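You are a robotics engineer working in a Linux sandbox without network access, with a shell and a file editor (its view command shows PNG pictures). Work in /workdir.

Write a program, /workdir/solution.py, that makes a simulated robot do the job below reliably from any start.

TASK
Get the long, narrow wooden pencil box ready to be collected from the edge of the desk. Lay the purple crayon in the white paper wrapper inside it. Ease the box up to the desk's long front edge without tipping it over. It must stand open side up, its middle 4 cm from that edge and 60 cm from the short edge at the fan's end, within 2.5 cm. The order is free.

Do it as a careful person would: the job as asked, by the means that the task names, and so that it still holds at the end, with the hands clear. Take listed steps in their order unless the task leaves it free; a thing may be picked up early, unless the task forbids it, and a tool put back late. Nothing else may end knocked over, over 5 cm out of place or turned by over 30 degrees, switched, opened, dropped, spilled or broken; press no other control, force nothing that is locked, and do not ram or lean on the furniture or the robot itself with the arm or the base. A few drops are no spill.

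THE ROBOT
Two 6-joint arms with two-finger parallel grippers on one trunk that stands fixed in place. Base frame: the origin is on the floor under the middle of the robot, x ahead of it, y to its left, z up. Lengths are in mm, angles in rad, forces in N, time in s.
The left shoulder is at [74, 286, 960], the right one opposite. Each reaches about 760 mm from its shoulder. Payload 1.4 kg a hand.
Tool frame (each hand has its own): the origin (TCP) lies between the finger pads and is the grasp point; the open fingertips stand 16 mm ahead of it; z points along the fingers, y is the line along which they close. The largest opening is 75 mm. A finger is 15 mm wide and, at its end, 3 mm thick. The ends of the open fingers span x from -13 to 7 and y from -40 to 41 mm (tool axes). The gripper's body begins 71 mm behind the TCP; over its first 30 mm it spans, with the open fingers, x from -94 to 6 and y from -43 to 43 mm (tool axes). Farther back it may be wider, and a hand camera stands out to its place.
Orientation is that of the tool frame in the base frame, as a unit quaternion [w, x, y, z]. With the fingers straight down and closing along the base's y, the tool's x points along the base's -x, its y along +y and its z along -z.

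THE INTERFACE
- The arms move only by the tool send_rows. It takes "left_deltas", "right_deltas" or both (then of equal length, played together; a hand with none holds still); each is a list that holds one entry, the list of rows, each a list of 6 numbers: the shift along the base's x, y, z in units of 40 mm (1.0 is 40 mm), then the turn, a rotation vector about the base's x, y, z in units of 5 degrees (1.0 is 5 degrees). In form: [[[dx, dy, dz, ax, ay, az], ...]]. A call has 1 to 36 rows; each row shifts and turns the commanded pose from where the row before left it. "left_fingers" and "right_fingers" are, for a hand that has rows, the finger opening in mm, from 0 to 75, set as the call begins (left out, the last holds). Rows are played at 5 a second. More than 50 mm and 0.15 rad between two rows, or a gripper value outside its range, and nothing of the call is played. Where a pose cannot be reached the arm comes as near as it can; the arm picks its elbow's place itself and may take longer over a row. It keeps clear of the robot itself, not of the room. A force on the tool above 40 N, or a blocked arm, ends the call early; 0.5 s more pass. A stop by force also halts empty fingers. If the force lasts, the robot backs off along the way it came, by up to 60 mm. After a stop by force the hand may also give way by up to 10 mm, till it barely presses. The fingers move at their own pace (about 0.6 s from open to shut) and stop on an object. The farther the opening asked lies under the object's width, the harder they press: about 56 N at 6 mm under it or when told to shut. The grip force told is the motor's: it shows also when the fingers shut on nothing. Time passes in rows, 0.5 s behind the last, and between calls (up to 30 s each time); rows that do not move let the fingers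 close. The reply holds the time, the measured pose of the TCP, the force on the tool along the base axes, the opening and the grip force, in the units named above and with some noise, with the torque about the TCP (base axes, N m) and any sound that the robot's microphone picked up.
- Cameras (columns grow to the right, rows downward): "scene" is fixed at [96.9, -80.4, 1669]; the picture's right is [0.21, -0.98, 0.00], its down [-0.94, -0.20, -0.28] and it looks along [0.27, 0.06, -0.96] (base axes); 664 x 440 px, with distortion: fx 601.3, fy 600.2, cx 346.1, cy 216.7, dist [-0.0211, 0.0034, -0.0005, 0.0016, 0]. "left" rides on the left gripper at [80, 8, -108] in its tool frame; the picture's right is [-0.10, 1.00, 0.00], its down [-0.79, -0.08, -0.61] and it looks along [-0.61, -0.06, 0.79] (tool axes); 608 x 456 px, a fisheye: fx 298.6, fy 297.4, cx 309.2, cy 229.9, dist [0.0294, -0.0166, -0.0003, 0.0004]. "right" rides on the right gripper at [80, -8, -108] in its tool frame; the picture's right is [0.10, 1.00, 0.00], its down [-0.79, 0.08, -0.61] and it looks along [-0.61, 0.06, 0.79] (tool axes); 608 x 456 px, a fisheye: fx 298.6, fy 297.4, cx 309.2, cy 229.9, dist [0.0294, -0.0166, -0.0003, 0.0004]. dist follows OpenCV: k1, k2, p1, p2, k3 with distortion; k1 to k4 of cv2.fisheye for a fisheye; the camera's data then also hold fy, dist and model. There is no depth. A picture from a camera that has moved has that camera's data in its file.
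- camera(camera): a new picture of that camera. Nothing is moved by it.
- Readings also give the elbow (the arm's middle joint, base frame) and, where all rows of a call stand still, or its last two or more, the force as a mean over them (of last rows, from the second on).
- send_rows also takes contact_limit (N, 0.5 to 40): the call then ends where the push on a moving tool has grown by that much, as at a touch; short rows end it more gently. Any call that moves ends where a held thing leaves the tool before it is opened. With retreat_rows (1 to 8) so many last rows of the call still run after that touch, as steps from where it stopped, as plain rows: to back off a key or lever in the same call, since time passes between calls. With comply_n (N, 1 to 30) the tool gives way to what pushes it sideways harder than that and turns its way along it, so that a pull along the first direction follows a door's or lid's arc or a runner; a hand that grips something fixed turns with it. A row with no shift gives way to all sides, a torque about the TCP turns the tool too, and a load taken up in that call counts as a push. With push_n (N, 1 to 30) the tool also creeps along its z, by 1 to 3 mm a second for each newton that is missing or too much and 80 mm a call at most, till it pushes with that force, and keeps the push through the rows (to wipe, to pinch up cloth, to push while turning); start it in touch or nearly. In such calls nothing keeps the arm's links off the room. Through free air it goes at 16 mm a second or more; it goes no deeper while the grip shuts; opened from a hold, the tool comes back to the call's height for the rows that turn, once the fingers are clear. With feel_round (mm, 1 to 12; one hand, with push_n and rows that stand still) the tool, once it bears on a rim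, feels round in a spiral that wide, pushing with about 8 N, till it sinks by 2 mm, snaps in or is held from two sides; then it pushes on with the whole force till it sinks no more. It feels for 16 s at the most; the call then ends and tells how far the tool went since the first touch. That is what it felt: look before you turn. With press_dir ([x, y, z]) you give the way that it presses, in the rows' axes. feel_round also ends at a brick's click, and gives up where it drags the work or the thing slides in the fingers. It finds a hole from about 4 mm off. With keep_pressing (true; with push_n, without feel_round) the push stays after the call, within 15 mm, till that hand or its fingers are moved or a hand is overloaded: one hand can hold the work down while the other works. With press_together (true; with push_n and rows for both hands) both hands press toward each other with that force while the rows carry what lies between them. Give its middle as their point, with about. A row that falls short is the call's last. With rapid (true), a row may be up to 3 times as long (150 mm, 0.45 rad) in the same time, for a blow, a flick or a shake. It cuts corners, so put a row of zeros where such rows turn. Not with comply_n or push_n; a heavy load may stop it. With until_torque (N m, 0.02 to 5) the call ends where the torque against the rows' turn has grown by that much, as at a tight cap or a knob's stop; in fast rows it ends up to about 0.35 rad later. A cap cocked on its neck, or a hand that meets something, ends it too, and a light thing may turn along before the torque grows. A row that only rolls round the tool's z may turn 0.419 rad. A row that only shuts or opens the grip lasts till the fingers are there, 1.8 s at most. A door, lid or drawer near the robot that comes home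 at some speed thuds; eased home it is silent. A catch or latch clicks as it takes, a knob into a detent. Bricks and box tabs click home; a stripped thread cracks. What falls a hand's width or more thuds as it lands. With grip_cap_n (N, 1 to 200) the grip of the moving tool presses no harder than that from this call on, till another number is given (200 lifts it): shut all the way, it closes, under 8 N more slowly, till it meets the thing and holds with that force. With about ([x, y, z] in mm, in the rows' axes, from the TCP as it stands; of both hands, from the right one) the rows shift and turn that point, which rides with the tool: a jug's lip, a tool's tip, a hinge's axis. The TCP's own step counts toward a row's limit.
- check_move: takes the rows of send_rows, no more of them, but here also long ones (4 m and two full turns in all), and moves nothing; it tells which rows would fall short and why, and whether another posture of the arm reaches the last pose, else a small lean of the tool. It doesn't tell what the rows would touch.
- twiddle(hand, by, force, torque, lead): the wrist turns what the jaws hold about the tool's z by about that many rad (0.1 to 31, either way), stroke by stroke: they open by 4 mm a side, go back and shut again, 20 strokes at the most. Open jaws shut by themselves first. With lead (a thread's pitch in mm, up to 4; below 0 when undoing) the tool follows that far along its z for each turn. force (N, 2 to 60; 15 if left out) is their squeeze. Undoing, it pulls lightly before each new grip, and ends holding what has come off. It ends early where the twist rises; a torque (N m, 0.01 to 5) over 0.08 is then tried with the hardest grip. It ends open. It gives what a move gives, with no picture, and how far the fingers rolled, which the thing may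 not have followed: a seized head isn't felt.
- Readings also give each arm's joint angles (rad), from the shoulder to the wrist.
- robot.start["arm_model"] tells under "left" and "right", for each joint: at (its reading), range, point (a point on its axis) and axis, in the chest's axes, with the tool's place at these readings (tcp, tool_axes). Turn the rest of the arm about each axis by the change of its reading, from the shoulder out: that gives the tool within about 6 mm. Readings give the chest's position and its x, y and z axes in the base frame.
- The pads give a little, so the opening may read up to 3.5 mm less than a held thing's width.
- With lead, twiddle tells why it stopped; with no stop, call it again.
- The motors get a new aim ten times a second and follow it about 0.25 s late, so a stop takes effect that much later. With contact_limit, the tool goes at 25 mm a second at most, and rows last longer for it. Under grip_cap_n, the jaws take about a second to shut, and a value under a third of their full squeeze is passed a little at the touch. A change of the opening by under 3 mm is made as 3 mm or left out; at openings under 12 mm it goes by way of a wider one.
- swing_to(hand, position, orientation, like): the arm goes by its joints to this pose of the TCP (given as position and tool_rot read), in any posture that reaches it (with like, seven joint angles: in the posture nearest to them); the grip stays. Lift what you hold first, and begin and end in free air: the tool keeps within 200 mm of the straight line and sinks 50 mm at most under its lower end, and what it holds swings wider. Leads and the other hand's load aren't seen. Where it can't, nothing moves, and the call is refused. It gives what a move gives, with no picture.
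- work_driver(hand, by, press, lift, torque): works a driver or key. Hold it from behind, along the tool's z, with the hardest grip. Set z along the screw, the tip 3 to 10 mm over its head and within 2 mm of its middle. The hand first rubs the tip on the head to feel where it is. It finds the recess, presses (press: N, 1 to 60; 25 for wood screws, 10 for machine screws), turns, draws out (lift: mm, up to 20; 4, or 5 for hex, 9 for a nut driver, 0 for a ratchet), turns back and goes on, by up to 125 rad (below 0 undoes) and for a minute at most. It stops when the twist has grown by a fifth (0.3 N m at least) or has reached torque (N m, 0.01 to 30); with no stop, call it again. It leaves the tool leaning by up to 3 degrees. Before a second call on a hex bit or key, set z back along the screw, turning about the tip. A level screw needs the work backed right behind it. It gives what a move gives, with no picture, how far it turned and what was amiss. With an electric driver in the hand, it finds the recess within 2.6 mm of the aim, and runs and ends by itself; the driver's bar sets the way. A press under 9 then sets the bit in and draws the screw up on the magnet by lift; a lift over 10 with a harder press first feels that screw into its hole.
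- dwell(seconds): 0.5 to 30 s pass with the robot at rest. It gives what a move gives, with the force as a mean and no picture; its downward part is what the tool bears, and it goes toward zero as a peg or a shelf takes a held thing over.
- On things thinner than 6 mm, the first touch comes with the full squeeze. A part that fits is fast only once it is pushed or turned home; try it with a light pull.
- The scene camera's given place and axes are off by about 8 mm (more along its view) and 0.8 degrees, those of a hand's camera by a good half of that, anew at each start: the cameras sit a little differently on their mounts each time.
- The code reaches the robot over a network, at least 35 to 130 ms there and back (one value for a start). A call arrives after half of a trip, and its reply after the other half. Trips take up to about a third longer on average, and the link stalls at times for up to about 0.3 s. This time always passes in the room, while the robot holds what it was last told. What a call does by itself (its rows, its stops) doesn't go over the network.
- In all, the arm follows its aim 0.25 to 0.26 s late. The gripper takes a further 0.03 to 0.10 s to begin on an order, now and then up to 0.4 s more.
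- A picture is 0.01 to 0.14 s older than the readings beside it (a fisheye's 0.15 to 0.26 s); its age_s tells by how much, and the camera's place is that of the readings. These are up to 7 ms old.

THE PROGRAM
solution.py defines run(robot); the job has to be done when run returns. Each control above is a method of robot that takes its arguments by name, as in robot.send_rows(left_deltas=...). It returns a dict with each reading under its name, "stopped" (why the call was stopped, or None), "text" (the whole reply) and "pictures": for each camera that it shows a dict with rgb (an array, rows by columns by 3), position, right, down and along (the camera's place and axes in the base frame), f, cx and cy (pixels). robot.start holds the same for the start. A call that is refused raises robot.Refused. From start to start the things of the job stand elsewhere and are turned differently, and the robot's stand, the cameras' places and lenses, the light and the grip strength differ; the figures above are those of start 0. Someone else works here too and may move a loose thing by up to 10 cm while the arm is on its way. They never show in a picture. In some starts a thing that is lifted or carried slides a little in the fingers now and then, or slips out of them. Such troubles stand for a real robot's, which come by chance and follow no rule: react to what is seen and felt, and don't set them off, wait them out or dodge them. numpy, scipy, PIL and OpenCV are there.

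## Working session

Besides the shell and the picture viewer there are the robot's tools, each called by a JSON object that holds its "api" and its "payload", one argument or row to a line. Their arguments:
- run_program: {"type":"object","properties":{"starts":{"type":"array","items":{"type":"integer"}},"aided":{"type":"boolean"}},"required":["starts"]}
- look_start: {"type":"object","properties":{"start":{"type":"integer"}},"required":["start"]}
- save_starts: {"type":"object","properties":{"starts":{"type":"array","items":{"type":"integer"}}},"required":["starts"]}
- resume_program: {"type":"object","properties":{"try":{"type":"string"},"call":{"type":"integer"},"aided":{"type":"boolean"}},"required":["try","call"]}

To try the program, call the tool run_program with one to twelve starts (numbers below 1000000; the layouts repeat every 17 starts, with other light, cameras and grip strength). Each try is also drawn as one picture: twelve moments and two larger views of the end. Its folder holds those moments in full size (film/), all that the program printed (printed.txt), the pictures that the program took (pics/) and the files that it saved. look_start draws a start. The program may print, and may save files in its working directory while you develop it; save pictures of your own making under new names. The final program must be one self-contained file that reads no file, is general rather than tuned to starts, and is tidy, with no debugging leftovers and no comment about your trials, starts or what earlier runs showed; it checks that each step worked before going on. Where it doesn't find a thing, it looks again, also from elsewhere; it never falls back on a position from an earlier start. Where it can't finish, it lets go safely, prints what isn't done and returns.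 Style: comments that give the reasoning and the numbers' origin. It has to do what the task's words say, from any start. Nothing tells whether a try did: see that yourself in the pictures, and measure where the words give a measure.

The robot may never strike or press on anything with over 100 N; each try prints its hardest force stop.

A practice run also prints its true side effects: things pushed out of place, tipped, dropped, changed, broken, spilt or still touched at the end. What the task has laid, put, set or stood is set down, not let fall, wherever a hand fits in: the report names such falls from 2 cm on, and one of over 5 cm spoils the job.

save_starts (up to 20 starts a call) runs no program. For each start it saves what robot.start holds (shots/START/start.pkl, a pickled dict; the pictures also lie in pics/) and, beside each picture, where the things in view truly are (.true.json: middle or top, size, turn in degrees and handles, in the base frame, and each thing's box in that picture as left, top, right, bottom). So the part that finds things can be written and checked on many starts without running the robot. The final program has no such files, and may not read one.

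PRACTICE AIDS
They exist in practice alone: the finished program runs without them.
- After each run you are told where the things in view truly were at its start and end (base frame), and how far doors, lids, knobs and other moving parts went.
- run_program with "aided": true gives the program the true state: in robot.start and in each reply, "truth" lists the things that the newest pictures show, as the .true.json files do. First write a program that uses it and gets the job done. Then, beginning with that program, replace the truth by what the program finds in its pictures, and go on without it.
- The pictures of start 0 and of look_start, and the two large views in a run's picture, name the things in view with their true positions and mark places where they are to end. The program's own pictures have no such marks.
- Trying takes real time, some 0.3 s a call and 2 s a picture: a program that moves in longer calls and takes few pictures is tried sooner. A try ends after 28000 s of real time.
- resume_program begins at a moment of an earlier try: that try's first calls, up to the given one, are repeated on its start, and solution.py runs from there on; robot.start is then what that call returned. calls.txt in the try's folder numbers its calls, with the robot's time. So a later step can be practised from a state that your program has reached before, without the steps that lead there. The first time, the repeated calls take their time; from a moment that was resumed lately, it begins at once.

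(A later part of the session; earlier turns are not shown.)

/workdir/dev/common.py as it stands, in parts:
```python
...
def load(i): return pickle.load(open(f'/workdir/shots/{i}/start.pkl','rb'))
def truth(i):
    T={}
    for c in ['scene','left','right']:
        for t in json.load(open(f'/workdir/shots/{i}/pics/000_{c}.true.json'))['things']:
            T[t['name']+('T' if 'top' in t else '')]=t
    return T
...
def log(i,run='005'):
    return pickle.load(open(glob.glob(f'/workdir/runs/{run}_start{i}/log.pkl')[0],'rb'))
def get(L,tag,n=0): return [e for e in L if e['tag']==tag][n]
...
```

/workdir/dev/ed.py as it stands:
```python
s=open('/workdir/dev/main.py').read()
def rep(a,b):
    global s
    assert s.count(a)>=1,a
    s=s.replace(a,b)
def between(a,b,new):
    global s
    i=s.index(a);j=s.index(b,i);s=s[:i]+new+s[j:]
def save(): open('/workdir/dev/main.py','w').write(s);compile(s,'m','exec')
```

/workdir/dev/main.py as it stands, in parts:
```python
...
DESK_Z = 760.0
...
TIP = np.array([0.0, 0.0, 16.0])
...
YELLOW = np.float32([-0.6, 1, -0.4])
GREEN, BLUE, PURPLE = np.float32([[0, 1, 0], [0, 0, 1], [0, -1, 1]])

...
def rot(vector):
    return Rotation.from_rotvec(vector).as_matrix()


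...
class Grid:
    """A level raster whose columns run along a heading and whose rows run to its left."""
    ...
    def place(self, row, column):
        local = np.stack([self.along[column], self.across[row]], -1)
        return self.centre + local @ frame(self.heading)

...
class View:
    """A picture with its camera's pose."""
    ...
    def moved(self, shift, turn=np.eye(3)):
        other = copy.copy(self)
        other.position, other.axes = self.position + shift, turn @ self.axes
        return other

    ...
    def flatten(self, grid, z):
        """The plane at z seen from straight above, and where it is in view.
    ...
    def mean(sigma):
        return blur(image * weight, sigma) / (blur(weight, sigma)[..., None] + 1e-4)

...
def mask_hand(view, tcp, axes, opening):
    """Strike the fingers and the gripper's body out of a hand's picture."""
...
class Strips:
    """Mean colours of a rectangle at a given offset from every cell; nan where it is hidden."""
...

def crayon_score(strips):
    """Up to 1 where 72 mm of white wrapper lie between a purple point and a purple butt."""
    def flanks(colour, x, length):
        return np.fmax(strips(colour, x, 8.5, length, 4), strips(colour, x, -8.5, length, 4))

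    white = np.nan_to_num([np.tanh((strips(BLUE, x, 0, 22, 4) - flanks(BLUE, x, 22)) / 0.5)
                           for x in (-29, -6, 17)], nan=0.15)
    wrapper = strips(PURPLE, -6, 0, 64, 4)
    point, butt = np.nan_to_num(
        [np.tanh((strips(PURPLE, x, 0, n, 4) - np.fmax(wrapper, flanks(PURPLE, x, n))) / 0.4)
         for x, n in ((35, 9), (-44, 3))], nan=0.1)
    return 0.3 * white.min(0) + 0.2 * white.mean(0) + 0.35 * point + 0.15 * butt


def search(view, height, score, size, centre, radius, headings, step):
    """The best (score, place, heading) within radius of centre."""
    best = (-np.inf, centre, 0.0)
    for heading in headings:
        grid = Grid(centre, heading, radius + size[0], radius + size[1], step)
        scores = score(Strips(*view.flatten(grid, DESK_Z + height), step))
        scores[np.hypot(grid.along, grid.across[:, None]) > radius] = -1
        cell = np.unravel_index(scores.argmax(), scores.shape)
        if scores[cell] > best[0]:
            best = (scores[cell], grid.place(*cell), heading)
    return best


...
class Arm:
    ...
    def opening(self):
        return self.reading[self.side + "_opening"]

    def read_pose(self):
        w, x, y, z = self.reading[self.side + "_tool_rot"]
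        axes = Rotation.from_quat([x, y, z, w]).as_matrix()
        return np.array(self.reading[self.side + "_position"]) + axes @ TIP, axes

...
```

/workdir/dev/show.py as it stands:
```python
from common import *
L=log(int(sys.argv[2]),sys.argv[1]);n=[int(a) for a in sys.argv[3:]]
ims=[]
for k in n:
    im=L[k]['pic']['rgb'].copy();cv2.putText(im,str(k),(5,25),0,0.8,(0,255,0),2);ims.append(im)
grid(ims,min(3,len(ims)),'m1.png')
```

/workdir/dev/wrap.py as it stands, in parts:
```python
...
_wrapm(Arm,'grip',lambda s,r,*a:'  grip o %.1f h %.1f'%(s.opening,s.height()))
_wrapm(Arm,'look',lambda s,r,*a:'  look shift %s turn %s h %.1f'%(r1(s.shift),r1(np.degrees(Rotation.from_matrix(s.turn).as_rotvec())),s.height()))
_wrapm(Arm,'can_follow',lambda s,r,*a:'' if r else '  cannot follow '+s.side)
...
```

```bash
cd /workdir/dev; grep -E "pic|find|PLAN|EXC|STOCK" ../runs/012_start2/trace.txt | cut -c1-150 | sed -n 20,60p; echo; grep -E "pic|find|PLAN|EXC|STOCK" ../runs/012_start5/trace.txt | cut -c1-150 | sed -n 10,50p
```

```text
 35.5   pic 9 left
 37.3    find pencil box 0.52 [523.1, -43.3] 89.8 vs truth [4.1, 8.7] -0.2
 37.3   pic 10 scene
 37.9    find pencil box 0.77 [521.3, -43.7] 89.3 vs truth [3.3, 9.3] -0.7
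 40.1    find crayon 0.77 [532.0, -16.0] 91.0 vs truth [5.0, 7.0] 0.0
 40.1 STOCK lift 7.527419354838703 ['the box is not at its place by the edge'] boxerr [54.4, 64.0]
 40.5 PLAN slide right [0.0, 20.0, 0.0] [0 0]
 40.5   pic 11 right
 43.4    find pencil box 0.63 [522.0, -44.4] 89.8 vs truth [4.0, 8.6] -0.2
 43.5   pic 12 right
 45.4    find pencil box 0.59 [522.1, -36.9] 90.3 vs truth [4.1, 16.1] 0.3
 45.4   pic 13 right
 47.5    find pencil box 0.58 [522.2, -28.7] 90.3 vs truth [4.2, 24.3] 0.3
 47.5   pic 14 right
 49.5    find pencil box 0.62 [522.0, -45.5] 89.8 vs truth [4.0, 7.5] -0.2
 49.5   pic 15 right
 51.6    find pencil box 0.61 [522.1, -34.8] 90.3 vs truth [4.1, 18.2] 0.3
 51.6   pic 16 right
 53.6    find pencil box 0.63 [522.0, -44.1] 89.8 vs truth [4.0, 8.9] -0.2
 53.6   pic 17 right
 55.7    find pencil box 0.61 [522.1, -39.1] 89.8 vs truth [4.1, 13.9] -0.2
 55.8   pic 18 scene
 56.4    find pencil box 0.77 [472.4, -102.4] 89.3 vs truth [1.4, 9.6] 0.3
 58.6    find crayon 0.68 [408.9, -158.2] 264.0 vs truth [-83.1, -76.2] -6.0
 58.6 STOCK lift 7.527419354838703 ['the crayon is not in the box'] boxerr [6.6, 4.4]
 59.4 PLAN crayon right ([180.0, 10.0, 0.0], [0.0, 0.0]) [0.0, 10.0, 0.0] [-24   0]
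 59.5   pic 19 right
 62.5    find crayon 0.53 [448.9, -155.7] 90.0 vs truth [-43.1, -73.7] 0.0
 62.5 EXC Setback('the crayon is no longer where it was')
 62.6   pic 20 scene
 63.1    find pencil box 0.77 [472.4, -102.4] 89.3 vs truth [1.4, 9.6] 0.3
 65.3    find crayon 0.67 [408.9, -158.7] 264.0 vs truth [-83.1, -76.7] -6.0
 65.3 STOCK lift 7.527419354838703 ['the crayon is not in the box'] boxerr [6.6, 4.4]
 66.1 PLAN crayon right ([180.0, 10.0, 0.0], [14.0, 0.0]) [0.0, 10.0, 0.0] [-24   0]
 66.1   pic 21 right
 68.8    find crayon 0.48 [447.8, -155.8] 93.0 vs truth [-44.2, -73.8] 3.0
 68.8 EXC Setback('the crayon is no longer where it was')
 68.8   pic 22 scene
 69.4    find pencil box 0.77 [472.4, -102.4] 89.3 vs truth [1.4, 9.6] 0.3
 71.7    find crayon 0.69 [408.9, -158.2] 264.0 vs truth [-83.1, -76.2] -6.0
 71.7 STOCK lift 7.527419354838703 ['the crayon is not in the box'] boxerr [6.6, 4.4]

 21.1   pic 5 scene
 21.7    find pencil box 0.81 [349.8, 40.2] 133.5 vs truth [-6.2, -6.8] -1.5
 24.0    find crayon 0.71 [188.8, 178.6] 123.0 vs truth [-3.2, -3.4] -2.0
 24.0 STOCK lift -3.4350597609561726 ['the crayon is not in the box', 'the box is not at its place by the edge'] boxerr [122.1, 53.1]
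 24.2 PLAN crayon right ([0.0, 30.0, 20.0], [-28.0, 0.0]) [0.0, 30.0, 0.0] [-24   0]
 24.3   pic 6 right
 26.5    find crayon 0.97 [194.6, 169.8] 303.0 vs truth [2.6, -12.2] -2.0
 26.5   pic 7 right
 28.0    find crayon 0.21 [178.9, 191.3] 295.0 vs truth [32.9, 52.3] -10.0
 28.0 EXC Setback('a thing is no longer where it was')
 28.0   pic 8 scene
 28.5    find pencil box 0.82 [350.3, 40.7] 133.5 vs truth [-5.7, -6.3] -1.5
 30.8    find crayon 0.64 [418.4, 13.5] 130.0 vs truth [272.4, -125.5] 5.0
 30.8 STOCK lift -3.4350597609561726 ['the crayon is not in the box', 'the box is not at its place by the edge'] boxerr [122.8, 53.1]
 31.3 PLAN slide left [180.0, 10.0, 0.0] [35  0]
 31.3   pic 9 left
 33.7    find pencil box 0.88 [352.0, 39.9] 133.5 vs truth [-4.0, -7.1] -1.5
 33.7   pic 10 left
 35.3    find pencil box 0.89 [351.1, 39.9] 134.0 vs truth [-4.9, -7.1] -1.0
 35.4   pic 11 scene
 35.9    find pencil box 0.84 [331.1, 22.0] 132.5 vs truth [-6.9, -6.0] -1.5
 38.3    find crayon 0.63 [398.6, -6.4] 130.0 vs truth [252.6, -145.4] 5.0
 38.3 STOCK lift -3.4350597609561726 ['the crayon is not in the box', 'the box is not at its place by the edge'] boxerr [96.0, 52.6]
 38.8 PLAN slide right [0.0, 10.0, 0.0] [35  0]
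 38.8   pic 12 right
 42.1    find pencil box 0.58 [332.4, 21.6] 133.5 vs truth [-5.6, -6.4] -0.5
 42.1   pic 13 right
 44.2    find pencil box 0.67 [332.9, 21.1] 133.5 vs truth [-5.1, -6.9] -0.5
 44.3   pic 14 scene
 44.8    find pencil box 0.85 [307.7, 0.7] 131.0 vs truth [-7.3, -5.3] -2.0
 47.1    find crayon 0.60 [334.9, -66.4] 132.0 vs truth [188.9, -205.4] 7.0
 47.1 STOCK lift -3.4350597609561726 ['the crayon is not in the box', 'the box is not at its place by the edge'] boxerr [64.3, 53.1]
 47.5 PLAN slide left [180.0, 10.0, 0.0] [0 0]
 47.6   pic 15 left
 49.7    find pencil box 0.85 [308.2, 1.1] 132.0 vs truth [-6.8, -4.9] -1.0
 49.8   pic 16 left
 51.3    find pencil box 0.70 [309.8, -0.8] 132.0 vs truth [-5.2, -6.8] -1.0
 51.3   pic 17 scene
 51.9    find pencil box 0.85 [328.8, 18.4] 130.5 vs truth [-6.2, -6.6] -1.5
 54.3    find crayon 0.62 [394.6, -11.9] 128.0 vs truth [248.6, -150.9] 3.0
 54.3 STOCK lift -3.4350597609561726 ['the crayon is not in the box', 'the box is not at its place by the edge'] boxerr [91.9, 51.6]
```

```bash
cd /workdir/dev; python3 show.py 012 5 6 7 8; cp m1.png m2.png; python3 show.py 012 2 10 18 19
```

```text
(no output)
```

View /workdir/dev/m2.png

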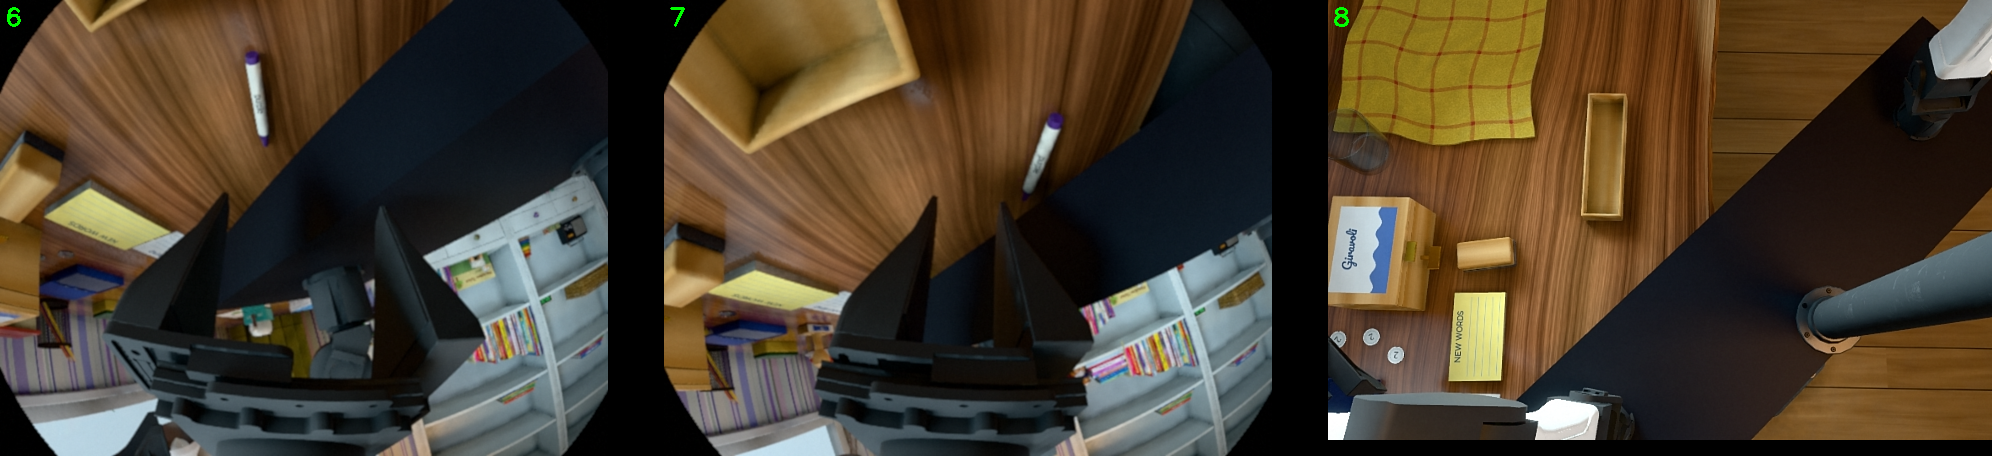

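View /workdir/dev/m1.png

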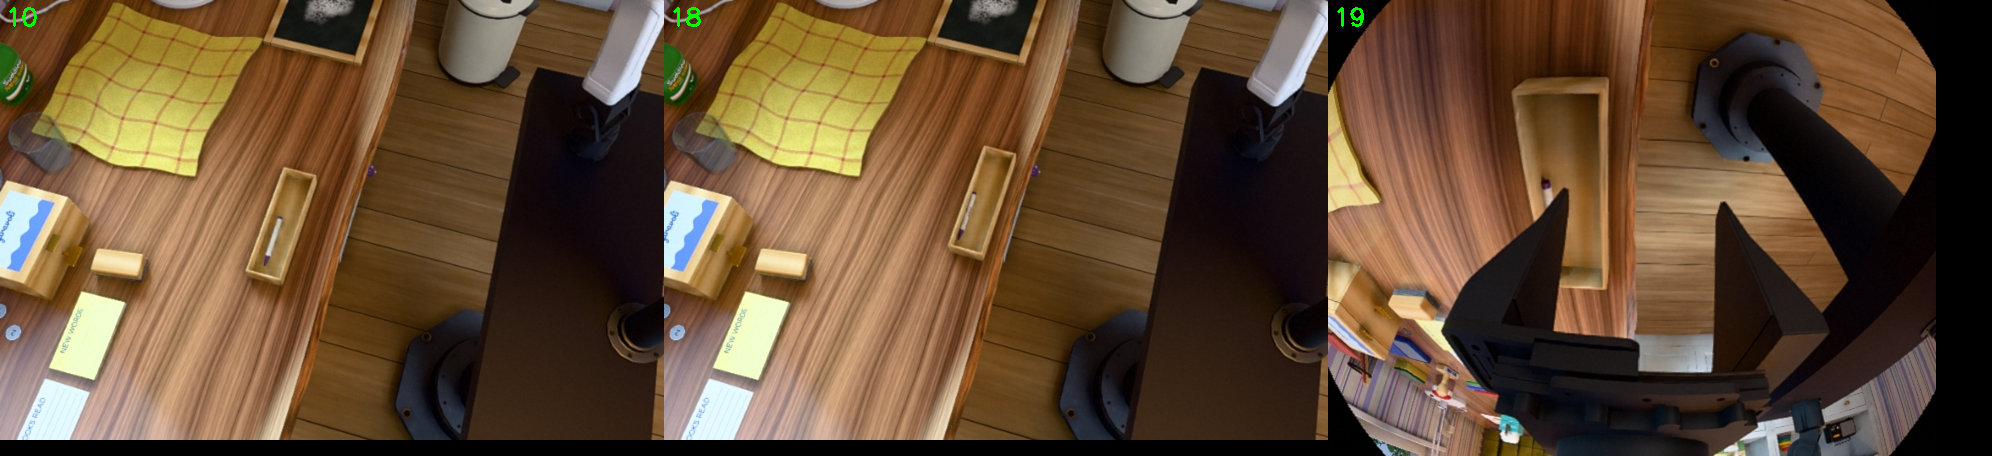

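```bash
cd /workdir/dev; cat > t4.py <<'E'
# dataset of scene pictures with the true crayon and the best false candidates
from common import *
exec(open('main.py').read())
import os
S=[];seen=set()
for f in sorted(glob.glob('../runs/*/log.pkl')):
    L=pickle.load(open(f,'rb'))
    for k,e in enumerate(L):
        if e.get('cam')!='scene' and 'scene' not in str(e.get('tag')): continue
        T=e.get('truth')
        if not T: continue
        if isinstance(T,list): T={t['name']+('T' if 'top' in t else ''):t for t in T}
        if 'crayon' not in T or 'pencil box' not in T: continue
        key=(f.split('start')[1],tuple(np.round(T['crayon']['centre'][:2]).tolist()),tuple((np.array(T['pencil box']['centre'][:2])//25).tolist()))
        if key in seen: continue
        seen.add(key);S.append(dict(name=f.split('/')[2]+':%d'%k,pic=e['pic'],crayon=T['crayon'],box=T['pencil box']))
for i in range(17):
    T=truth(i);S.append(dict(name='shot%d'%i,pic=load(i)['pictures']['scene'],crayon=T['crayon'],box=T['pencil box']))
pickle.dump(S,open('scenes.pkl','wb'));print(len(S),[s['name'] for s in S])
E
python3 t4.py; python3 -c "
from common import *
L=log(0,'005');print([(e.get('tag'),e.get('cam'),list(e)) for e in L][:3])"
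```

```text
[('clear', 'scene', ['tag', 'cam', 'pic', 'truth', 'read']), ('park', 'left', ['tag', 'cam', 'pic', 'truth', 'read']), ('park', 'right', ['tag', 'cam', 'pic', 'truth', 'read'])]Traceback (most recent call last):
  File "/workdir/dev/t4.py", line 9, in <module>
    if e.get('cam')!='scene' and 'scene' not in str(e.get('tag')): continue
       ^^^^^
AttributeError: 'tuple' object has no attribute 'get'
```

```bash
cd /workdir/dev; sed -i "s/        if e.get('cam')!='scene' and/        if not isinstance(e,dict) or e.get('cam')!='scene' and/" t4.py; python3 t4.py
cat > t5.py <<'E'
from common import *
exec(open('main.py').read())
S=pickle.load(open('scenes.pkl','rb'))
def job(s):
    v=View(s['pic']);c=np.array(s['crayon']['centre'][:2]);h=np.radians(s['crayon']['yaw'])
    out=[]
    g=[]
    # all local maxima
    cands=[]
    for hd in np.radians(np.arange(0,360,6.)):
        grid=Grid((370,50),hd,455,416,2);sc=crayon_score(Strips(*v.flatten(grid,DESK_Z+4),2))
        sc[np.hypot(grid.along,grid.across[:,None])>400]=-1
        mx=cv2.dilate(sc,np.ones((15,15),np.uint8))
        for r,cc in np.argwhere((sc==mx)&(sc>0.25)): cands.append((sc[r,cc],grid.place(r,cc),hd))
    cands.sort(key=lambda a:-a[0]);keep=[]
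    for k in cands:
        if all(np.linalg.norm(k[1]-j[1])>40 for j in keep): keep.append(k)
    model=(v,4,crayon_score,(55,16))
    res=[]
    for k in keep[:5]:
        if np.linalg.norm(k[1]-c)>45: res.append((False,)+search(*model,k[1],6,k[2]+np.radians(np.arange(-5,5.1,1)),0.5))
    res.append((True,)+search(*model,c,28,h+np.radians(np.arange(-5,5.1,1)),0.5))
    return res
from multiprocessing import Pool
R=Pool(2).map(job,S);pickle.dump(R,open('cands.pkl','wb'))
for s,r in zip(S,R): print(s['name'],s['crayon']['centre'][2],'T %.2f'%r[-1][1],['%.2f'%x[1] for x in r[:-1]])
E
OMP_NUM_THREADS=1 python3 t5.py
```

```text
71 ['005_start0:0', '005_start0:10', '005_start1:0', '005_start10:0', '005_start10:10', '005_start11:0', '005_start11:10', '005_start2:0', '005_start2:10', '005_start3:0', '005_start4:0', '005_start5:0', '005_start6:0', '005_start6:10', '005_start7:0', '005_start8:0', '005_start9:0', '006_start0:10', '006_start0:30', '006_start0:37', '006_start0:42', '006_start0:47', '006_start0:52', '007_start0:11', '007_start0:14', '008_start1:12', '008_start1:15', '008_start10:9', '008_start10:14', '008_start10:17', '008_start2:8', '008_start2:41', '008_start6:10', '008_start6:13', '008_start9:10', '008_start9:13', '012_start12:0', '012_start12:11', '012_start12:14', '012_start2:10', '012_start2:18', '012_start4:12', '012_start4:15', '012_start4:18', '012_start5:8', '012_start5:11', '012_start5:14', '012_start5:23', '012_start5:26', '012_start5:29', '012_start5:32', '012_start5:35', '012_start5:38', '012_start5:41', 'shot0', 'shot1', 'shot2', 'shot3', 'shot4', 'shot5', 'shot6', 'shot7', 'shot8', 'shot9', 'shot10', 'shot11', 'shot12', 'shot13', 'shot14', 'shot15', 'shot16']
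005_start0:0 764.0 T 0.85 ['0.60', '0.58', '0.48', '0.45']
005_start0:10 764.0 T 0.86 ['0.62', '0.58', '0.46', '0.45']
005_start1:0 764.0 T 0.92 ['0.46', '0.48', '0.44', '0.41']
005_start10:0 764.0 T 0.92 ['0.50', '0.43', '0.38', '0.42']
005_start10:10 764.0 T 0.93 ['0.59', '0.56', '0.53', '0.53']
005_start11:0 764.0 T 0.95 ['0.61', '0.55', '0.49', '0.47']
005_start11:10 764.0 T 0.95 ['0.55', '0.56', '0.50', '0.47']
005_start2:0 764.0 T 0.87 ['0.68', '0.55', '0.48', '0.48']
005_start2:10 764.0 T 0.90 ['0.69', '0.55', '0.49', '0.48']
005_start3:0 764.0 T 0.89 ['0.53', '0.48', '0.48', '0.43']
005_start4:0 764.0 T 0.78 ['0.49', '0.44', '0.44', '0.45']
005_start5:0 764.0 T 0.72 ['0.64', '0.54', '0.48', '0.46']
005_start6:0 764.0 T 0.82 ['0.59', '0.49', '0.42', '0.40']
005_start6:10 764.0 T 0.81 ['0.59', '0.49', '0.41', '0.41']
005_start7:0 764.0 T 0.98 ['0.54', '0.55', '0.46', '0.46']
005_start8:0 764.0 T 0.89 ['0.61', '0.51', '0.44', '0.48']
005_start9:0 764.0 T 0.92 ['0.55', '0.51', '0.50', '0.50']
006_start0:10 764.0 T 0.85 ['0.61', '0.57', '0.49', '0.45']
006_start0:30 764.0 T 0.85 ['0.57', '0.58', '0.48', '0.44']
006_start0:37 764.0 T 0.86 ['0.65', '0.57', '0.51', '0.45']
006_start0:42 764.0 T 0.86 ['0.64', '0.59', '0.47', '0.44']
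006_start0:47 764.0 T 0.86 ['0.67', '0.58', '0.48', '0.44']
006_start0:52 764.0 T 0.86 ['0.60', '0.58', '0.47', '0.42']
007_start0:11 768.0 T 0.82 ['0.61', '0.56', '0.48', '0.44']
007_start0:14 768.0 T 0.86 ['0.63', '0.60', '0.63', '0.49']
008_start1:12 768.0 T 0.90 ['0.46', '0.48', '0.41']
008_start1:15 768.0 T 0.81 ['0.55', '0.57', '0.46', '0.45']
008_start10:9 764.0 T 0.92 ['0.47', '0.42', '0.43', '0.44']
008_start10:14 768.0 T 0.91 ['0.43', '0.40', '0.41', '0.42']
008_start10:17 768.0 T 0.89 ['0.60', '0.49', '0.49', '0.39']
008_start2:8 764.0 T 0.87 ['0.68', '0.54', '0.49', '0.48']
008_start2:41 768.0 T 0.83 ['0.68', '0.56', '0.48', '0.47']
008_start6:10 768.0 T 0.81 ['0.60', '0.52', '0.43', '0.40']
008_start6:13 768.0 T 0.81 ['0.52', '0.47', '0.47', '0.40']
008_start9:10 768.0 T 0.88 ['0.50', '0.48', '0.41']
008_start9:13 768.0 T 0.62 ['0.49', '0.49']
012_start12:0 764.0 T 0.94 ['0.65', '0.64', '0.63', '0.54']
012_start12:11 768.0 T 0.86 ['0.65', '0.62', '0.59', '0.53']
012_start12:14 768.0 T 0.80 ['0.64', '0.62', '0.59', '0.54']
012_start2:10 768.0 T 0.77 ['0.68', '0.55', '0.49', '0.48']
012_start2:18 768.0 T 0.59 ['0.68', '0.59', '0.51', '0.48']
012_start4:12 768.0 T 0.82 ['0.49', '0.48', '0.44', '0.44']
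012_start4:15 768.0 T 0.89 ['0.64', '0.49', '0.45']
012_start4:18 768.0 T 0.89 ['0.62', '0.50', '0.45']
012_start5:8 764.0 T -0.01 ['0.64', '0.52', '0.49', '0.46', '0.49']
012_start5:11 764.0 T -0.01 ['0.63', '0.59', '0.58', '0.49', '0.46']
012_start5:14 764.0 T -0.00 ['0.60', '0.59', '0.50', '0.47', '0.45']
012_start5:23 764.0 T -0.01 ['0.62', '0.60', '0.60', '0.47', '0.50']
012_start5:26 764.0 T -0.01 ['0.64', '0.57', '0.54', '0.52', '0.57']
012_start5:29 764.0 T -0.02 ['0.63', '0.59', '0.55', '0.53', '0.52']
012_start5:32 764.0 T -0.02 ['0.67', '0.56', '0.53', '0.58', '0.46']
012_start5:35 764.0 T -0.01 ['0.63', '0.55', '0.52', '0.48', '0.44']
012_start5:38 764.0 T -0.00 ['0.52', '0.52', '0.47', '0.47', '0.45']
012_start5:41 764.0 T -0.01 ['0.67', '0.48', '0.44', '0.43', '0.44']
shot0 764.0 T 0.62 ['0.55', '0.47', '0.44', '0.48']
shot1 764.0 T 0.93 ['0.51', '0.49', '0.46', '0.42']
shot2 764.0 T 0.87 ['0.69', '0.54', '0.48', '0.47']
shot3 764.0 T 0.89 ['0.52', '0.47', '0.47', '0.40']
shot4 764.0 T 0.74 ['0.50', '0.44', '0.46', '0.42']
shot5 764.0 T 0.74 ['0.63', '0.55', '0.48', '0.47']
shot6 764.0 T 0.66 ['0.57', '0.51', '0.52', '0.38']
shot7 764.0 T 0.98 ['0.60', '0.58', '0.46', '0.44']
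shot8 764.0 T 0.91 ['0.66', '0.54', '0.54', '0.58']
shot9 764.0 T 0.92 ['0.56', '0.51', '0.50', '0.49']
shot10 764.0 T 0.92 ['0.54', '0.52', '0.45', '0.39']
shot11 764.0 T 0.78 ['0.55', '0.47', '0.45', '0.47']
shot12 764.0 T 0.94 ['0.66', '0.65', '0.65', '0.52']
shot13 764.0 T 0.97 ['0.65', '0.60', '0.56', '0.50']
shot14 764.0 T 0.95 ['0.57', '0.68', '0.50', '0.48']
shot15 764.0 T 0.88 ['0.62', '0.54', '0.45', '0.43']
shot16 764.0 T 0.94 ['0.53', '0.47', '0.48', '0.46']
```

```bash
cd /workdir/dev; cat > t6.py <<'E'
from common import *
exec(open('main.py').read())
S=pickle.load(open('scenes.pkl','rb'));R=pickle.load(open('cands.pkl','rb'))
A=[(x[0],x[1],i,x[2],x[3]) for i,r in enumerate(R) for x in r if x[1]>0.2]
T=sorted([a for a in A if a[0]],key=lambda a:a[1])[:24]
F=[];seen=set()
for a in sorted([a for a in A if not a[0]],key=lambda a:-a[1]):
    k=(S[a[2]]['name'].split(':')[0].split('start')[-1].replace('shot',''),tuple((a[3]//40).tolist()))
    if k not in seen: seen.add(k);F.append(a)
ims=[]
for a in T+F[:36]:
    im,fr=View(S[a[2]]['pic']).flatten(Grid(a[3],a[4],65,20,0.5),764);im=np.clip(np.exp(im)-10,0,255).astype(np.uint8).copy()
    cv2.putText(im,'%s %.2f'%(S[a[2]]['name'],a[1]),(2,12),0,0.4,(0,255,0) if a[0] else (255,0,0),1);ims.append(im)
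grid(ims,6,'m1.png')
E
python3 t6.py
```

```text
(no output)
```

View /workdir/dev/m1.png

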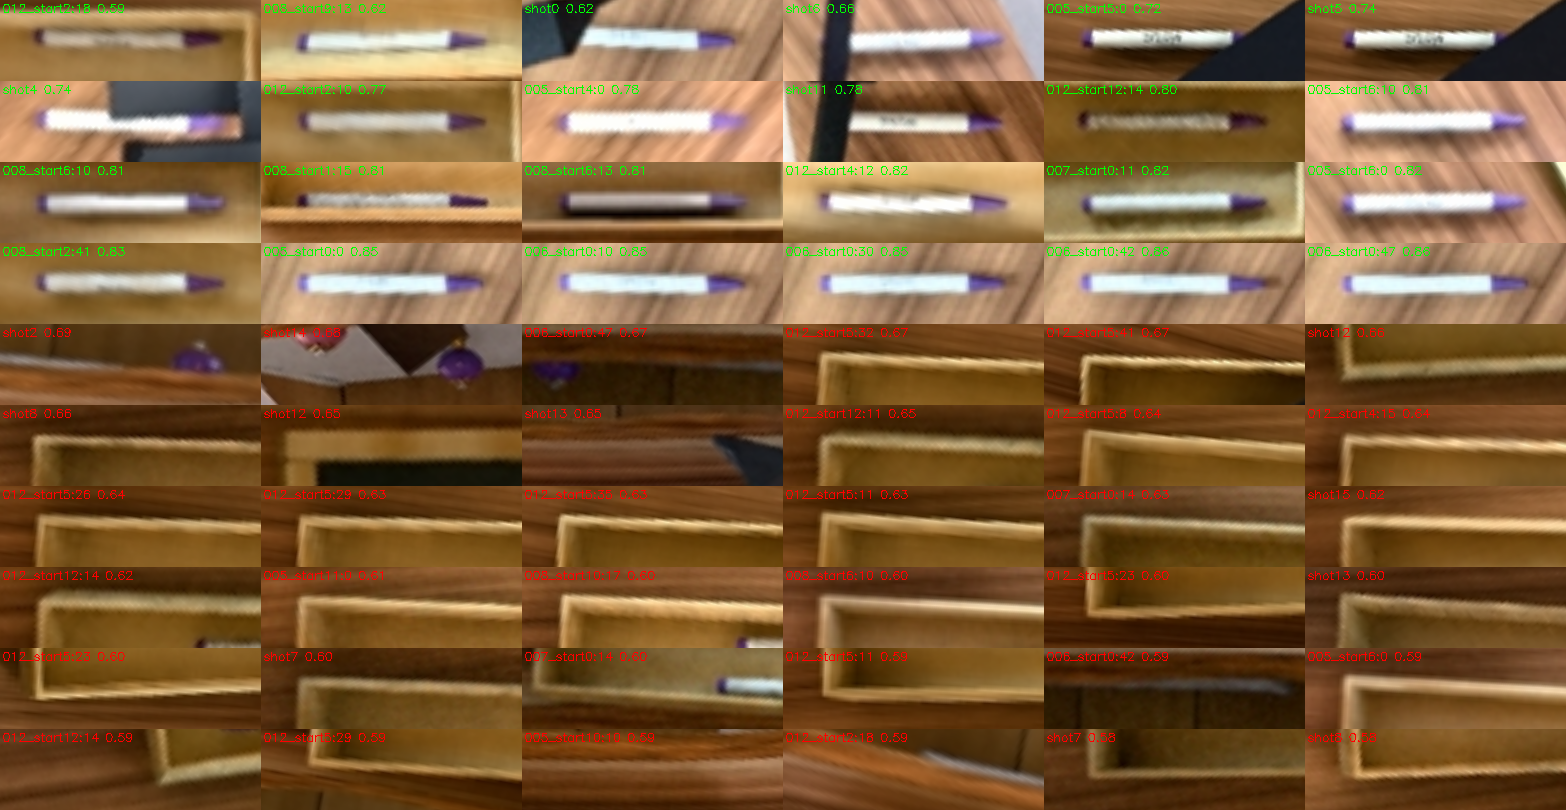

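```bash
cd /workdir/dev; cat > t7.py <<'E'
from common import *
exec(open('main.py').read())
S=pickle.load(open('scenes.pkl','rb'));R=pickle.load(open('cands.pkl','rb'))
A=[(x[0],x[1],i,x[2],x[3]) for i,r in enumerate(R) for x in r if x[1]>0.2]
COOL=np.float32([-1,0,1])
rows=[]
for a in A:
    g=Grid(a[3],a[4],65,20,0.5);st=Strips(*View(S[a[2]]['pic']).flatten(g,764),0.5);c=(40,130)
    s=lambda *k:st(*k)[c]
    fl=lambda col,x,n:max(s(col,x,8.5,n,4),s(col,x,-8.5,n,4))
    f=[min(s(BLUE,x,0,22,4)-fl(BLUE,x,22) for x in(-29,-6,17)),min(s(COOL,x,0,22,4)-fl(COOL,x,22) for x in(-29,-6,17)),s(COOL,-6,0,64,4)]
    for x,n in((35,9),(-44,3)):
        f+=[s(PURPLE,x,0,n,4)-s(PURPLE,-6,0,64,4),s(PURPLE,x,0,n,4)-fl(PURPLE,x,n),s(GREEN,-6,0,64,4)-s(GREEN,x,0,n,4),s(PURPLE,x,0,n,4)]
    rows.append([a[0]]+f)
X=np.array(rows,float);np.set_printoptions(precision=2,suppress=True,linewidth=150)
for n,k in zip('blue cool coolabs pt_wr pt_fl pt_dark pt_abs bt_wr bt_fl bt_dark bt_abs'.split(),range(1,12)):
    print('%8s'%n,np.nanpercentile(X[X[:,0]==1,k],[0,5,10,25,50,100]),np.nanpercentile(X[X[:,0]==0,k],[0,50,75,90,95,100]))
E
python3 t7.py
```

```text
    blue [0.3  0.46 0.64 0.74 0.95 1.72] [-0.    0.57  0.71  0.82  0.89  1.14]
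    cool [-0.15  0.27  0.42  0.47  0.58  1.14] [-0.16  0.3   0.39  0.47  0.58  0.8 ]
 coolabs [-0.28 -0.2  -0.12 -0.08 -0.03  0.1 ] [-1.42 -0.78 -0.59 -0.48 -0.44 -0.14]
   pt_wr [0.3  0.34 0.38 0.45 0.51 0.85] [-0.    0.13  0.22  0.46  0.81  1.57]
   pt_fl [0.12 0.53 0.62 0.75 0.84 1.48] [-0.    0.26  0.57  0.75  0.87  1.19]
 pt_dark [0.53 0.62 0.85 1.06 1.18 1.72] [-0.67 -0.12 -0.05  0.25  0.48  1.94]
  pt_abs [0.27 0.3  0.31 0.42 0.49 0.84] [-0.77 -0.34 -0.23  0.1   0.45  0.8 ]
   bt_wr [0.02 0.06 0.16 0.26 0.34 0.65] [-0.3  -0.    0.09  0.17  0.23  1.59]
   bt_fl [-0.01  0.23  0.45  0.57  0.72  1.18] [-0.09  0.17  0.28  0.4   0.51  1.07]
 bt_dark [0.54 0.55 0.57 0.76 1.04 1.71] [-0.47  0.03  0.11  0.18  0.28  1.24]
  bt_abs [-0.14  0.04  0.11  0.25  0.35  0.63] [-1.07 -0.46 -0.34 -0.26 -0.08  0.83]
```

```bash
cd /workdir/dev; python3 - <<'E'
from ed import *
between('''def crayon_score(strips):''','''def search(''','''def crayon_score(strips):
    """Up to 1 where 72 mm of white wrapper lie between a purple point and a purple butt.

    The cues are multiplied, since the box's rim or the desk's pale edge each show one of them.
    """
    def flanks(colour, x, length):
        return np.fmax(strips(colour, x, 8.5, length, 4), strips(colour, x, -8.5, length, 4))

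    def cue(contrast, scale):
        # A part that is hidden counts as faint evidence.
        return np.nan_to_num(np.tanh(np.maximum(contrast / scale, 0.02)), nan=0.2)

    def wrapper(colour):
        return strips(colour, -6, 0, 64, 4)

    bright = np.array([cue(strips(BLUE, x, 0, 22, 4) - flanks(BLUE, x, 22), 0.5)
                       for x in (-29, -6, 17)])
    point, butt = (np.minimum(cue(wrapper(GREEN) - strips(GREEN, x, 0, n, 4), 0.6),
                              cue(strips(PURPLE, x, 0, n, 4) - wrapper(PURPLE) + slack, 0.3))
                   for x, n, slack in ((35, 9, 0), (-44, 3, 0.2)))  # the butt is 2 pixels long
    # Whatever the colour cast, paper's blue stays within 0.3 of its red, and wood's does not.
    white = np.clip(np.nan_to_num(wrapper(BLUE) - wrapper(RED)) / 0.4 + 1.7, 0, 1)
    return white * np.cbrt((bright.min(0) + bright.mean(0)) / 2 * point * butt)


''')
rep("GREEN, BLUE, PURPLE = np.float32([[0, 1, 0], [0, 0, 1], [0, -1, 1]])","RED, GREEN, BLUE, PURPLE = np.float32([[1, 0, 0], [0, 1, 0], [0, 0, 1], [0, -1, 1]])")
save()
E
OMP_NUM_THREADS=1 python3 t5.py | awk '{printf "%s %s %s %s; ", $1,$4,$5,$6}' | tr -d "[]',"; python3 t6.py
```

```text
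005_start0:0 0.86 0.57 0.45; 005_start0:10 0.85 0.58 0.45; 005_start1:0 0.95 0.36 0.39; 005_start10:0 0.96 0.46 ; 005_start10:10 0.96 0.47 ; 005_start11:0 0.97 0.27 ; 005_start11:10 0.97 0.27 ; 005_start2:0 0.92 0.39 0.32; 005_start2:10 0.95 0.36 0.32; 005_start3:0 0.95 0.49 0.55; 005_start4:0 0.82 0.34 0.30; 005_start5:0 0.92 0.43 0.40; 005_start6:0 0.86 0.49 0.48; 005_start6:10 0.84 0.49 0.45; 005_start7:0 0.99 0.36 0.30; 005_start8:0 0.94 0.32 0.27; 005_start9:0 0.97  ; 006_start0:10 0.86 0.56 0.46; 006_start0:30 0.86 0.57 0.43; 006_start0:37 0.88 0.58 0.44; 006_start0:42 0.87 0.55 0.44; 006_start0:47 0.86 0.57 0.36; 006_start0:52 0.87 0.56 0.35; 007_start0:11 0.90 0.56 0.45; 007_start0:14 0.93 0.57 0.43; 008_start1:12 0.95 0.35 0.41; 008_start1:15 0.90 0.36 0.42; 008_start10:9 0.95 0.47 0.38; 008_start10:14 0.96 0.47 ; 008_start10:17 0.94 0.46 ; 008_start2:8 0.91 0.40 0.33; 008_start2:41 0.91 0.38 0.31; 008_start6:10 0.89 0.49 0.41; 008_start6:13 0.89 0.48 0.42; 008_start9:10 0.94  ; 008_start9:13 0.74  ; 012_start12:0 0.98 0.47 ; 012_start12:11 0.92 0.45 ; 012_start12:14 0.85 0.49 ; 012_start2:10 0.86 0.37 0.32; 012_start2:18 0.71 0.40 0.32; 012_start4:12 0.89 0.34 0.31; 012_start4:15 0.95 0.34 0.32; 012_start4:18 0.95 0.32 0.32; 012_start5:8 0.11 0.43 0.39; 012_start5:11 0.10 0.51 0.41; 012_start5:14 0.10 0.49 0.41; 012_start5:23 0.11 0.51 0.39; 012_start5:26 0.11 0.50 0.41; 012_start5:29 0.10 0.50 0.39; 012_start5:32 0.11 0.44 0.37; 012_start5:35 0.11 0.43 0.39; 012_start5:38 0.04 0.43 0.38; 012_start5:41 0.04 0.42 0.41; shot0 0.76 0.59 0.47; shot1 0.96 0.64 0.45; shot2 0.92 0.36 0.31; shot3 0.95 0.49 0.47; shot4 0.81 0.47 0.41; shot5 0.93 0.57 0.51; shot6 0.83 0.52 0.49; shot7 0.99 0.47 0.43; shot8 0.96 0.47 0.38; shot9 0.97 0.33 0.31; shot10 0.96 0.48 0.48; shot11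 0.87 0.67 0.53; shot12 0.98 0.55 0.44; shot13 0.99 0.66 0.50; shot14 0.97 0.44 0.44; shot15 0.94 0.43 0.34; shot16 0.98 0.38 0.35; 
```

View /workdir/dev/m1.png

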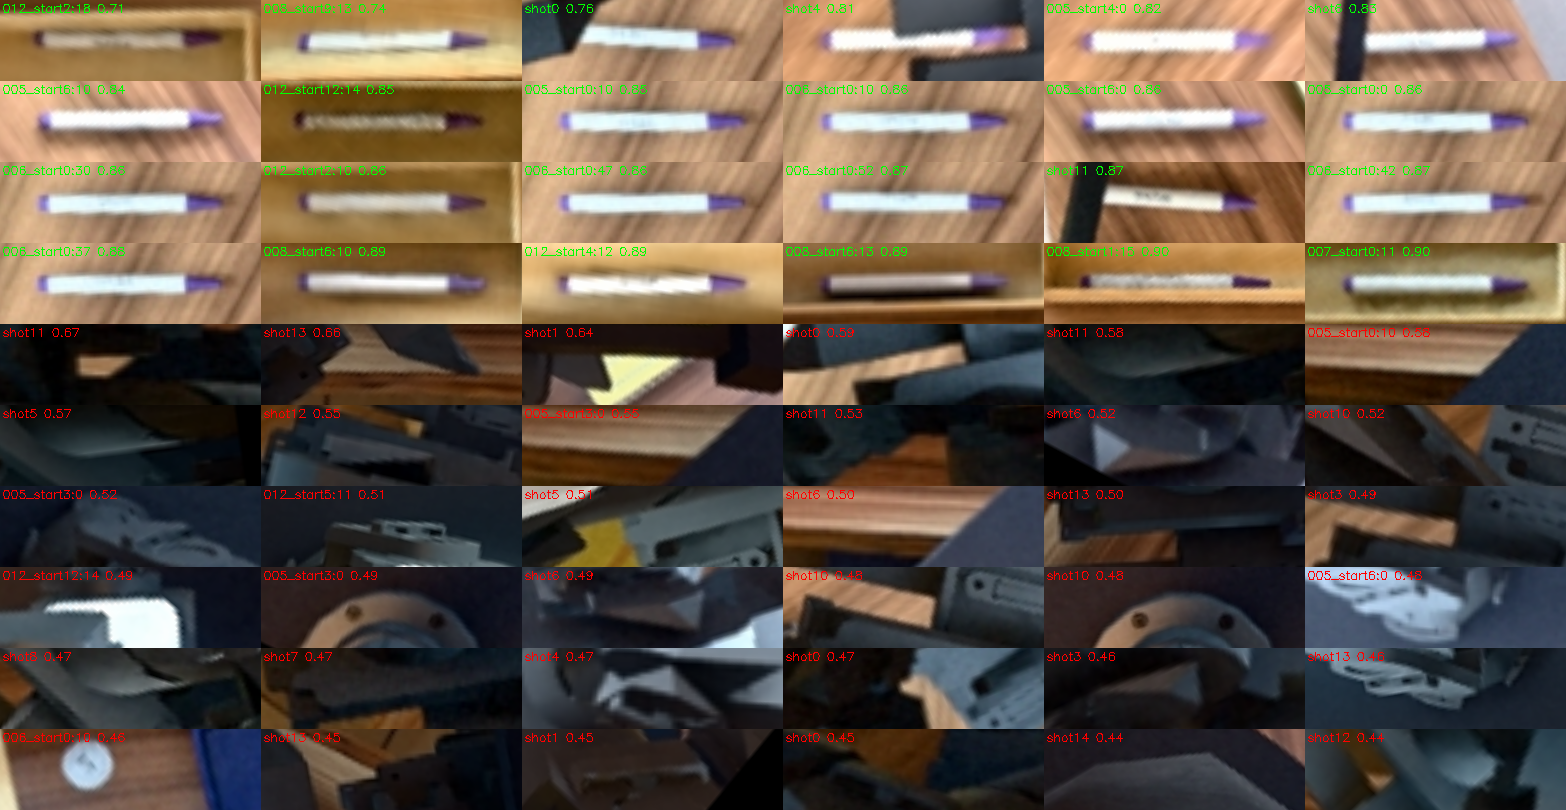

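```bash
cd /workdir/dev; python3 - <<'E'
from ed import *
between('''    bright = np.array([cue(''','''def search(''','''    thirds = (-29, -6, 17)
    bright = np.array([cue(strips(BLUE, x, 0, 22, 4) - flanks(BLUE, x, 22), 0.5) for x in thirds])
    point, butt = (np.minimum(cue(wrapper(GREEN) - strips(GREEN, x, 0, n, 4), 0.6),
                              cue(strips(PURPLE, x, 0, n, 4) - wrapper(PURPLE) + slack, 0.3))
                   for x, n, slack in ((35, 9, 0), (-44, 3, 0.2)))  # the butt is 2 pixels long
    # Whatever the colour cast, paper is less warm than 0.35 and the wood round it warmer than 0.25.
    warmest = np.fmax.reduce([strips(WARM, x, 0, 22, 4) for x in thirds])
    around = sum(strips(WARM, -6, side, 64, 4) for side in (8.5, -8.5)) / 2
    colours = np.nan_to_num([(0.75 - warmest) / 0.4, around / 0.25], nan=1).clip(0, 1).prod(0)
    return colours * np.cbrt((bright.min(0) + bright.mean(0)) / 2 * point * butt)


''')
rep("RED, GREEN, BLUE, PURPLE = np.float32([[1, 0, 0], [0, 1, 0], [0, 0, 1], [0, -1, 1]])","GREEN, BLUE, WARM, PURPLE = np.float32([[0, 1, 0], [0, 0, 1], [1, 0, -1], [0, -1, 1]])")
save()
E
OMP_NUM_THREADS=1 python3 t5.py | awk '{printf "%s %s %s; ", $1,$4,$5}' | tr -d "[]',"
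cat > t8.py <<'E'
# replay crayon searches of the hand views with the new score
from common import *
exec(open('main.py').read())
import re
for d in sorted(glob.glob('../runs/00[78]*')+glob.glob('../runs/012*')):
    L=pickle.load(open(d+'/log.pkl','rb'));T=open(d+'/trace.txt').read().splitlines();out=[];mount={}
    k=None
    for l in T:
        w=l.split()
        if len(w)>3 and w[1]=='pic': k=int(w[2]);cam=w[3]
        if ' mount ' in l:
            m=np.array(eval(l[l.index('['):l.index(']')+1]));c=float(w[-1])
            if c>mount.get(cam,(0,0))[1]: mount[cam]=(m,c)
        if ' look shift' in l: sh,tu=[np.array(eval(x)) for x in re.findall(r'\[.*?\]',l)]
        if 'find crayon' in l and cam!='scene':
            e=L[k];r=e['read'];q=r[cam+'_tool_rot'];ax=Rotation.from_quat([*q[1:],q[0]]).as_matrix();tcp=np.array(r[cam+'_position']);tip=tcp+ax@TIP
            v=View(e['pic']).moved(ax@mount[cam][0]);mask_hand(v,tcp,ax,r[cam+'_opening']);lev=tip-v.position;Tn=rot(np.radians(tu));v=v.moved(sh+lev-Tn@lev,Tn)
            c=np.array(eval(l[l.index('['):l.index(']')+1]));model=(v,4,crayon_score,(55,16))
            _,c2,h=search(*model,c,35,np.radians(np.arange(0,360,6.)),2);sc,c2,h=search(*model,c2,6,h+np.radians(np.arange(-5,5.1,1)),0.5)
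            out.append('%s>%.2f(%.0f)'%(w[3],sc,np.linalg.norm(c2-c)))
    print(d[8:],*out[:14])
E
python3 t8.py
```

```text
005_start0:0 0.86 0.58; 005_start0:10 0.85 0.59; 005_start1:0 0.95 0.30; 005_start10:0 0.96 0.38; 005_start10:10 0.96 0.39; 005_start11:0 0.97 0.33; 005_start11:10 0.97 0.32; 005_start2:0 0.92 0.36; 005_start2:10 0.95 0.36; 005_start3:0 0.95 0.57; 005_start4:0 0.82 0.42; 005_start5:0 0.92 0.32; 005_start6:0 0.86 0.47; 005_start6:10 0.84 0.47; 005_start7:0 0.99 0.36; 005_start8:0 0.94 0.26; 005_start9:0 0.97 ; 006_start0:10 0.86 0.54; 006_start0:30 0.86 0.55; 006_start0:37 0.88 0.54; 006_start0:42 0.87 0.54; 006_start0:47 0.86 0.53; 006_start0:52 0.87 0.59; 007_start0:11 0.90 0.53; 007_start0:14 0.93 0.59; 008_start1:12 0.95 0.30; 008_start1:15 0.90 0.30; 008_start10:9 0.95 0.39; 008_start10:14 0.96 0.39; 008_start10:17 0.94 0.39; 008_start2:8 0.91 0.36; 008_start2:41 0.91 0.36; 008_start6:10 0.89 0.47; 008_start6:13 0.89 0.47; 008_start9:10 0.94 ; 008_start9:13 0.74 0.29; 012_start12:0 0.98 ; 012_start12:11 0.92 ; 012_start12:14 0.85 ; 012_start2:10 0.86 0.37; 012_start2:18 0.71 0.37; 012_start4:12 0.89 0.42; 012_start4:15 0.95 0.40; 012_start4:18 0.95 0.41; 012_start5:8 0.00 0.32; 012_start5:11 0.00 0.32; 012_start5:14 0.00 0.31; 012_start5:23 0.00 0.29; 012_start5:26 0.00 0.31; 012_start5:29 0.00 0.30; 012_start5:32 0.00 0.29; 012_start5:35 0.01 0.30; 012_start5:38 0.00 0.30; 012_start5:41 0.00 0.31; shot0 0.76 0.54; shot1 0.96 0.64; shot2 0.92 0.36; shot3 0.95 0.55; shot4 0.81 0.41; shot5 0.93 0.37; shot6 0.83 0.48; shot7 0.99 0.37; shot8 0.96 0.30; shot9 0.97 ; shot10 0.96 0.52; shot11 0.87 0.57; shot12 0.98 0.40; shot13 0.99 0.71; shot14 0.97 0.35; shot15 0.94 0.28; shot16 0.98 0.28; 007_start0 0.82>0.80(1) 0.81>0.79(1)
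008_start1 0.93>0.95(1) 0.93>0.93(1)
008_start10 0.96>0.97(1) 0.95>0.97(1) 0.27>0.04(39) 0.95>0.96(0) 0.96>0.96(1)
008_start2 0.96>0.97(1) 0.29>0.10(30) 0.92>0.94(1) 0.89>0.91(2) 0.94>0.95(1) 0.88>0.90(2) 0.91>0.92(2) 0.91>0.93(1) 0.88>0.90(2) 0.94>0.95(1) 0.92>0.93(1) 0.90>0.92(2) 0.87>0.89(2) 0.93>0.94(1)
008_start5
008_start6 0.93>0.93(1) 0.93>0.94(1)
008_start9 0.95>0.97(1) 0.95>0.96(2)
012_start12 0.98>0.99(1) 0.98>0.99(1) 0.98>0.99(1)
012_start2 0.95>0.96(1) 0.95>0.95(1) 0.53>0.01(23) 0.48>0.04(2) 0.48>0.03(4) 0.55>0.04(4) 0.50>0.05(13) 0.57>0.01(29) 0.38>0.20(38) 0.52>0.03(4) 0.50>0.07(16) 0.54>0.04(5) 0.52>0.00(41) 0.51>0.20(38)
012_start4 0.92>0.91(1) 0.94>0.93(0)
012_start5 0.97>0.98(1) 0.21>0.20(35) 0.63>0.14(3) 0.61>0.15(29) 0.54>0.27(8) 0.54>0.16(4)
```

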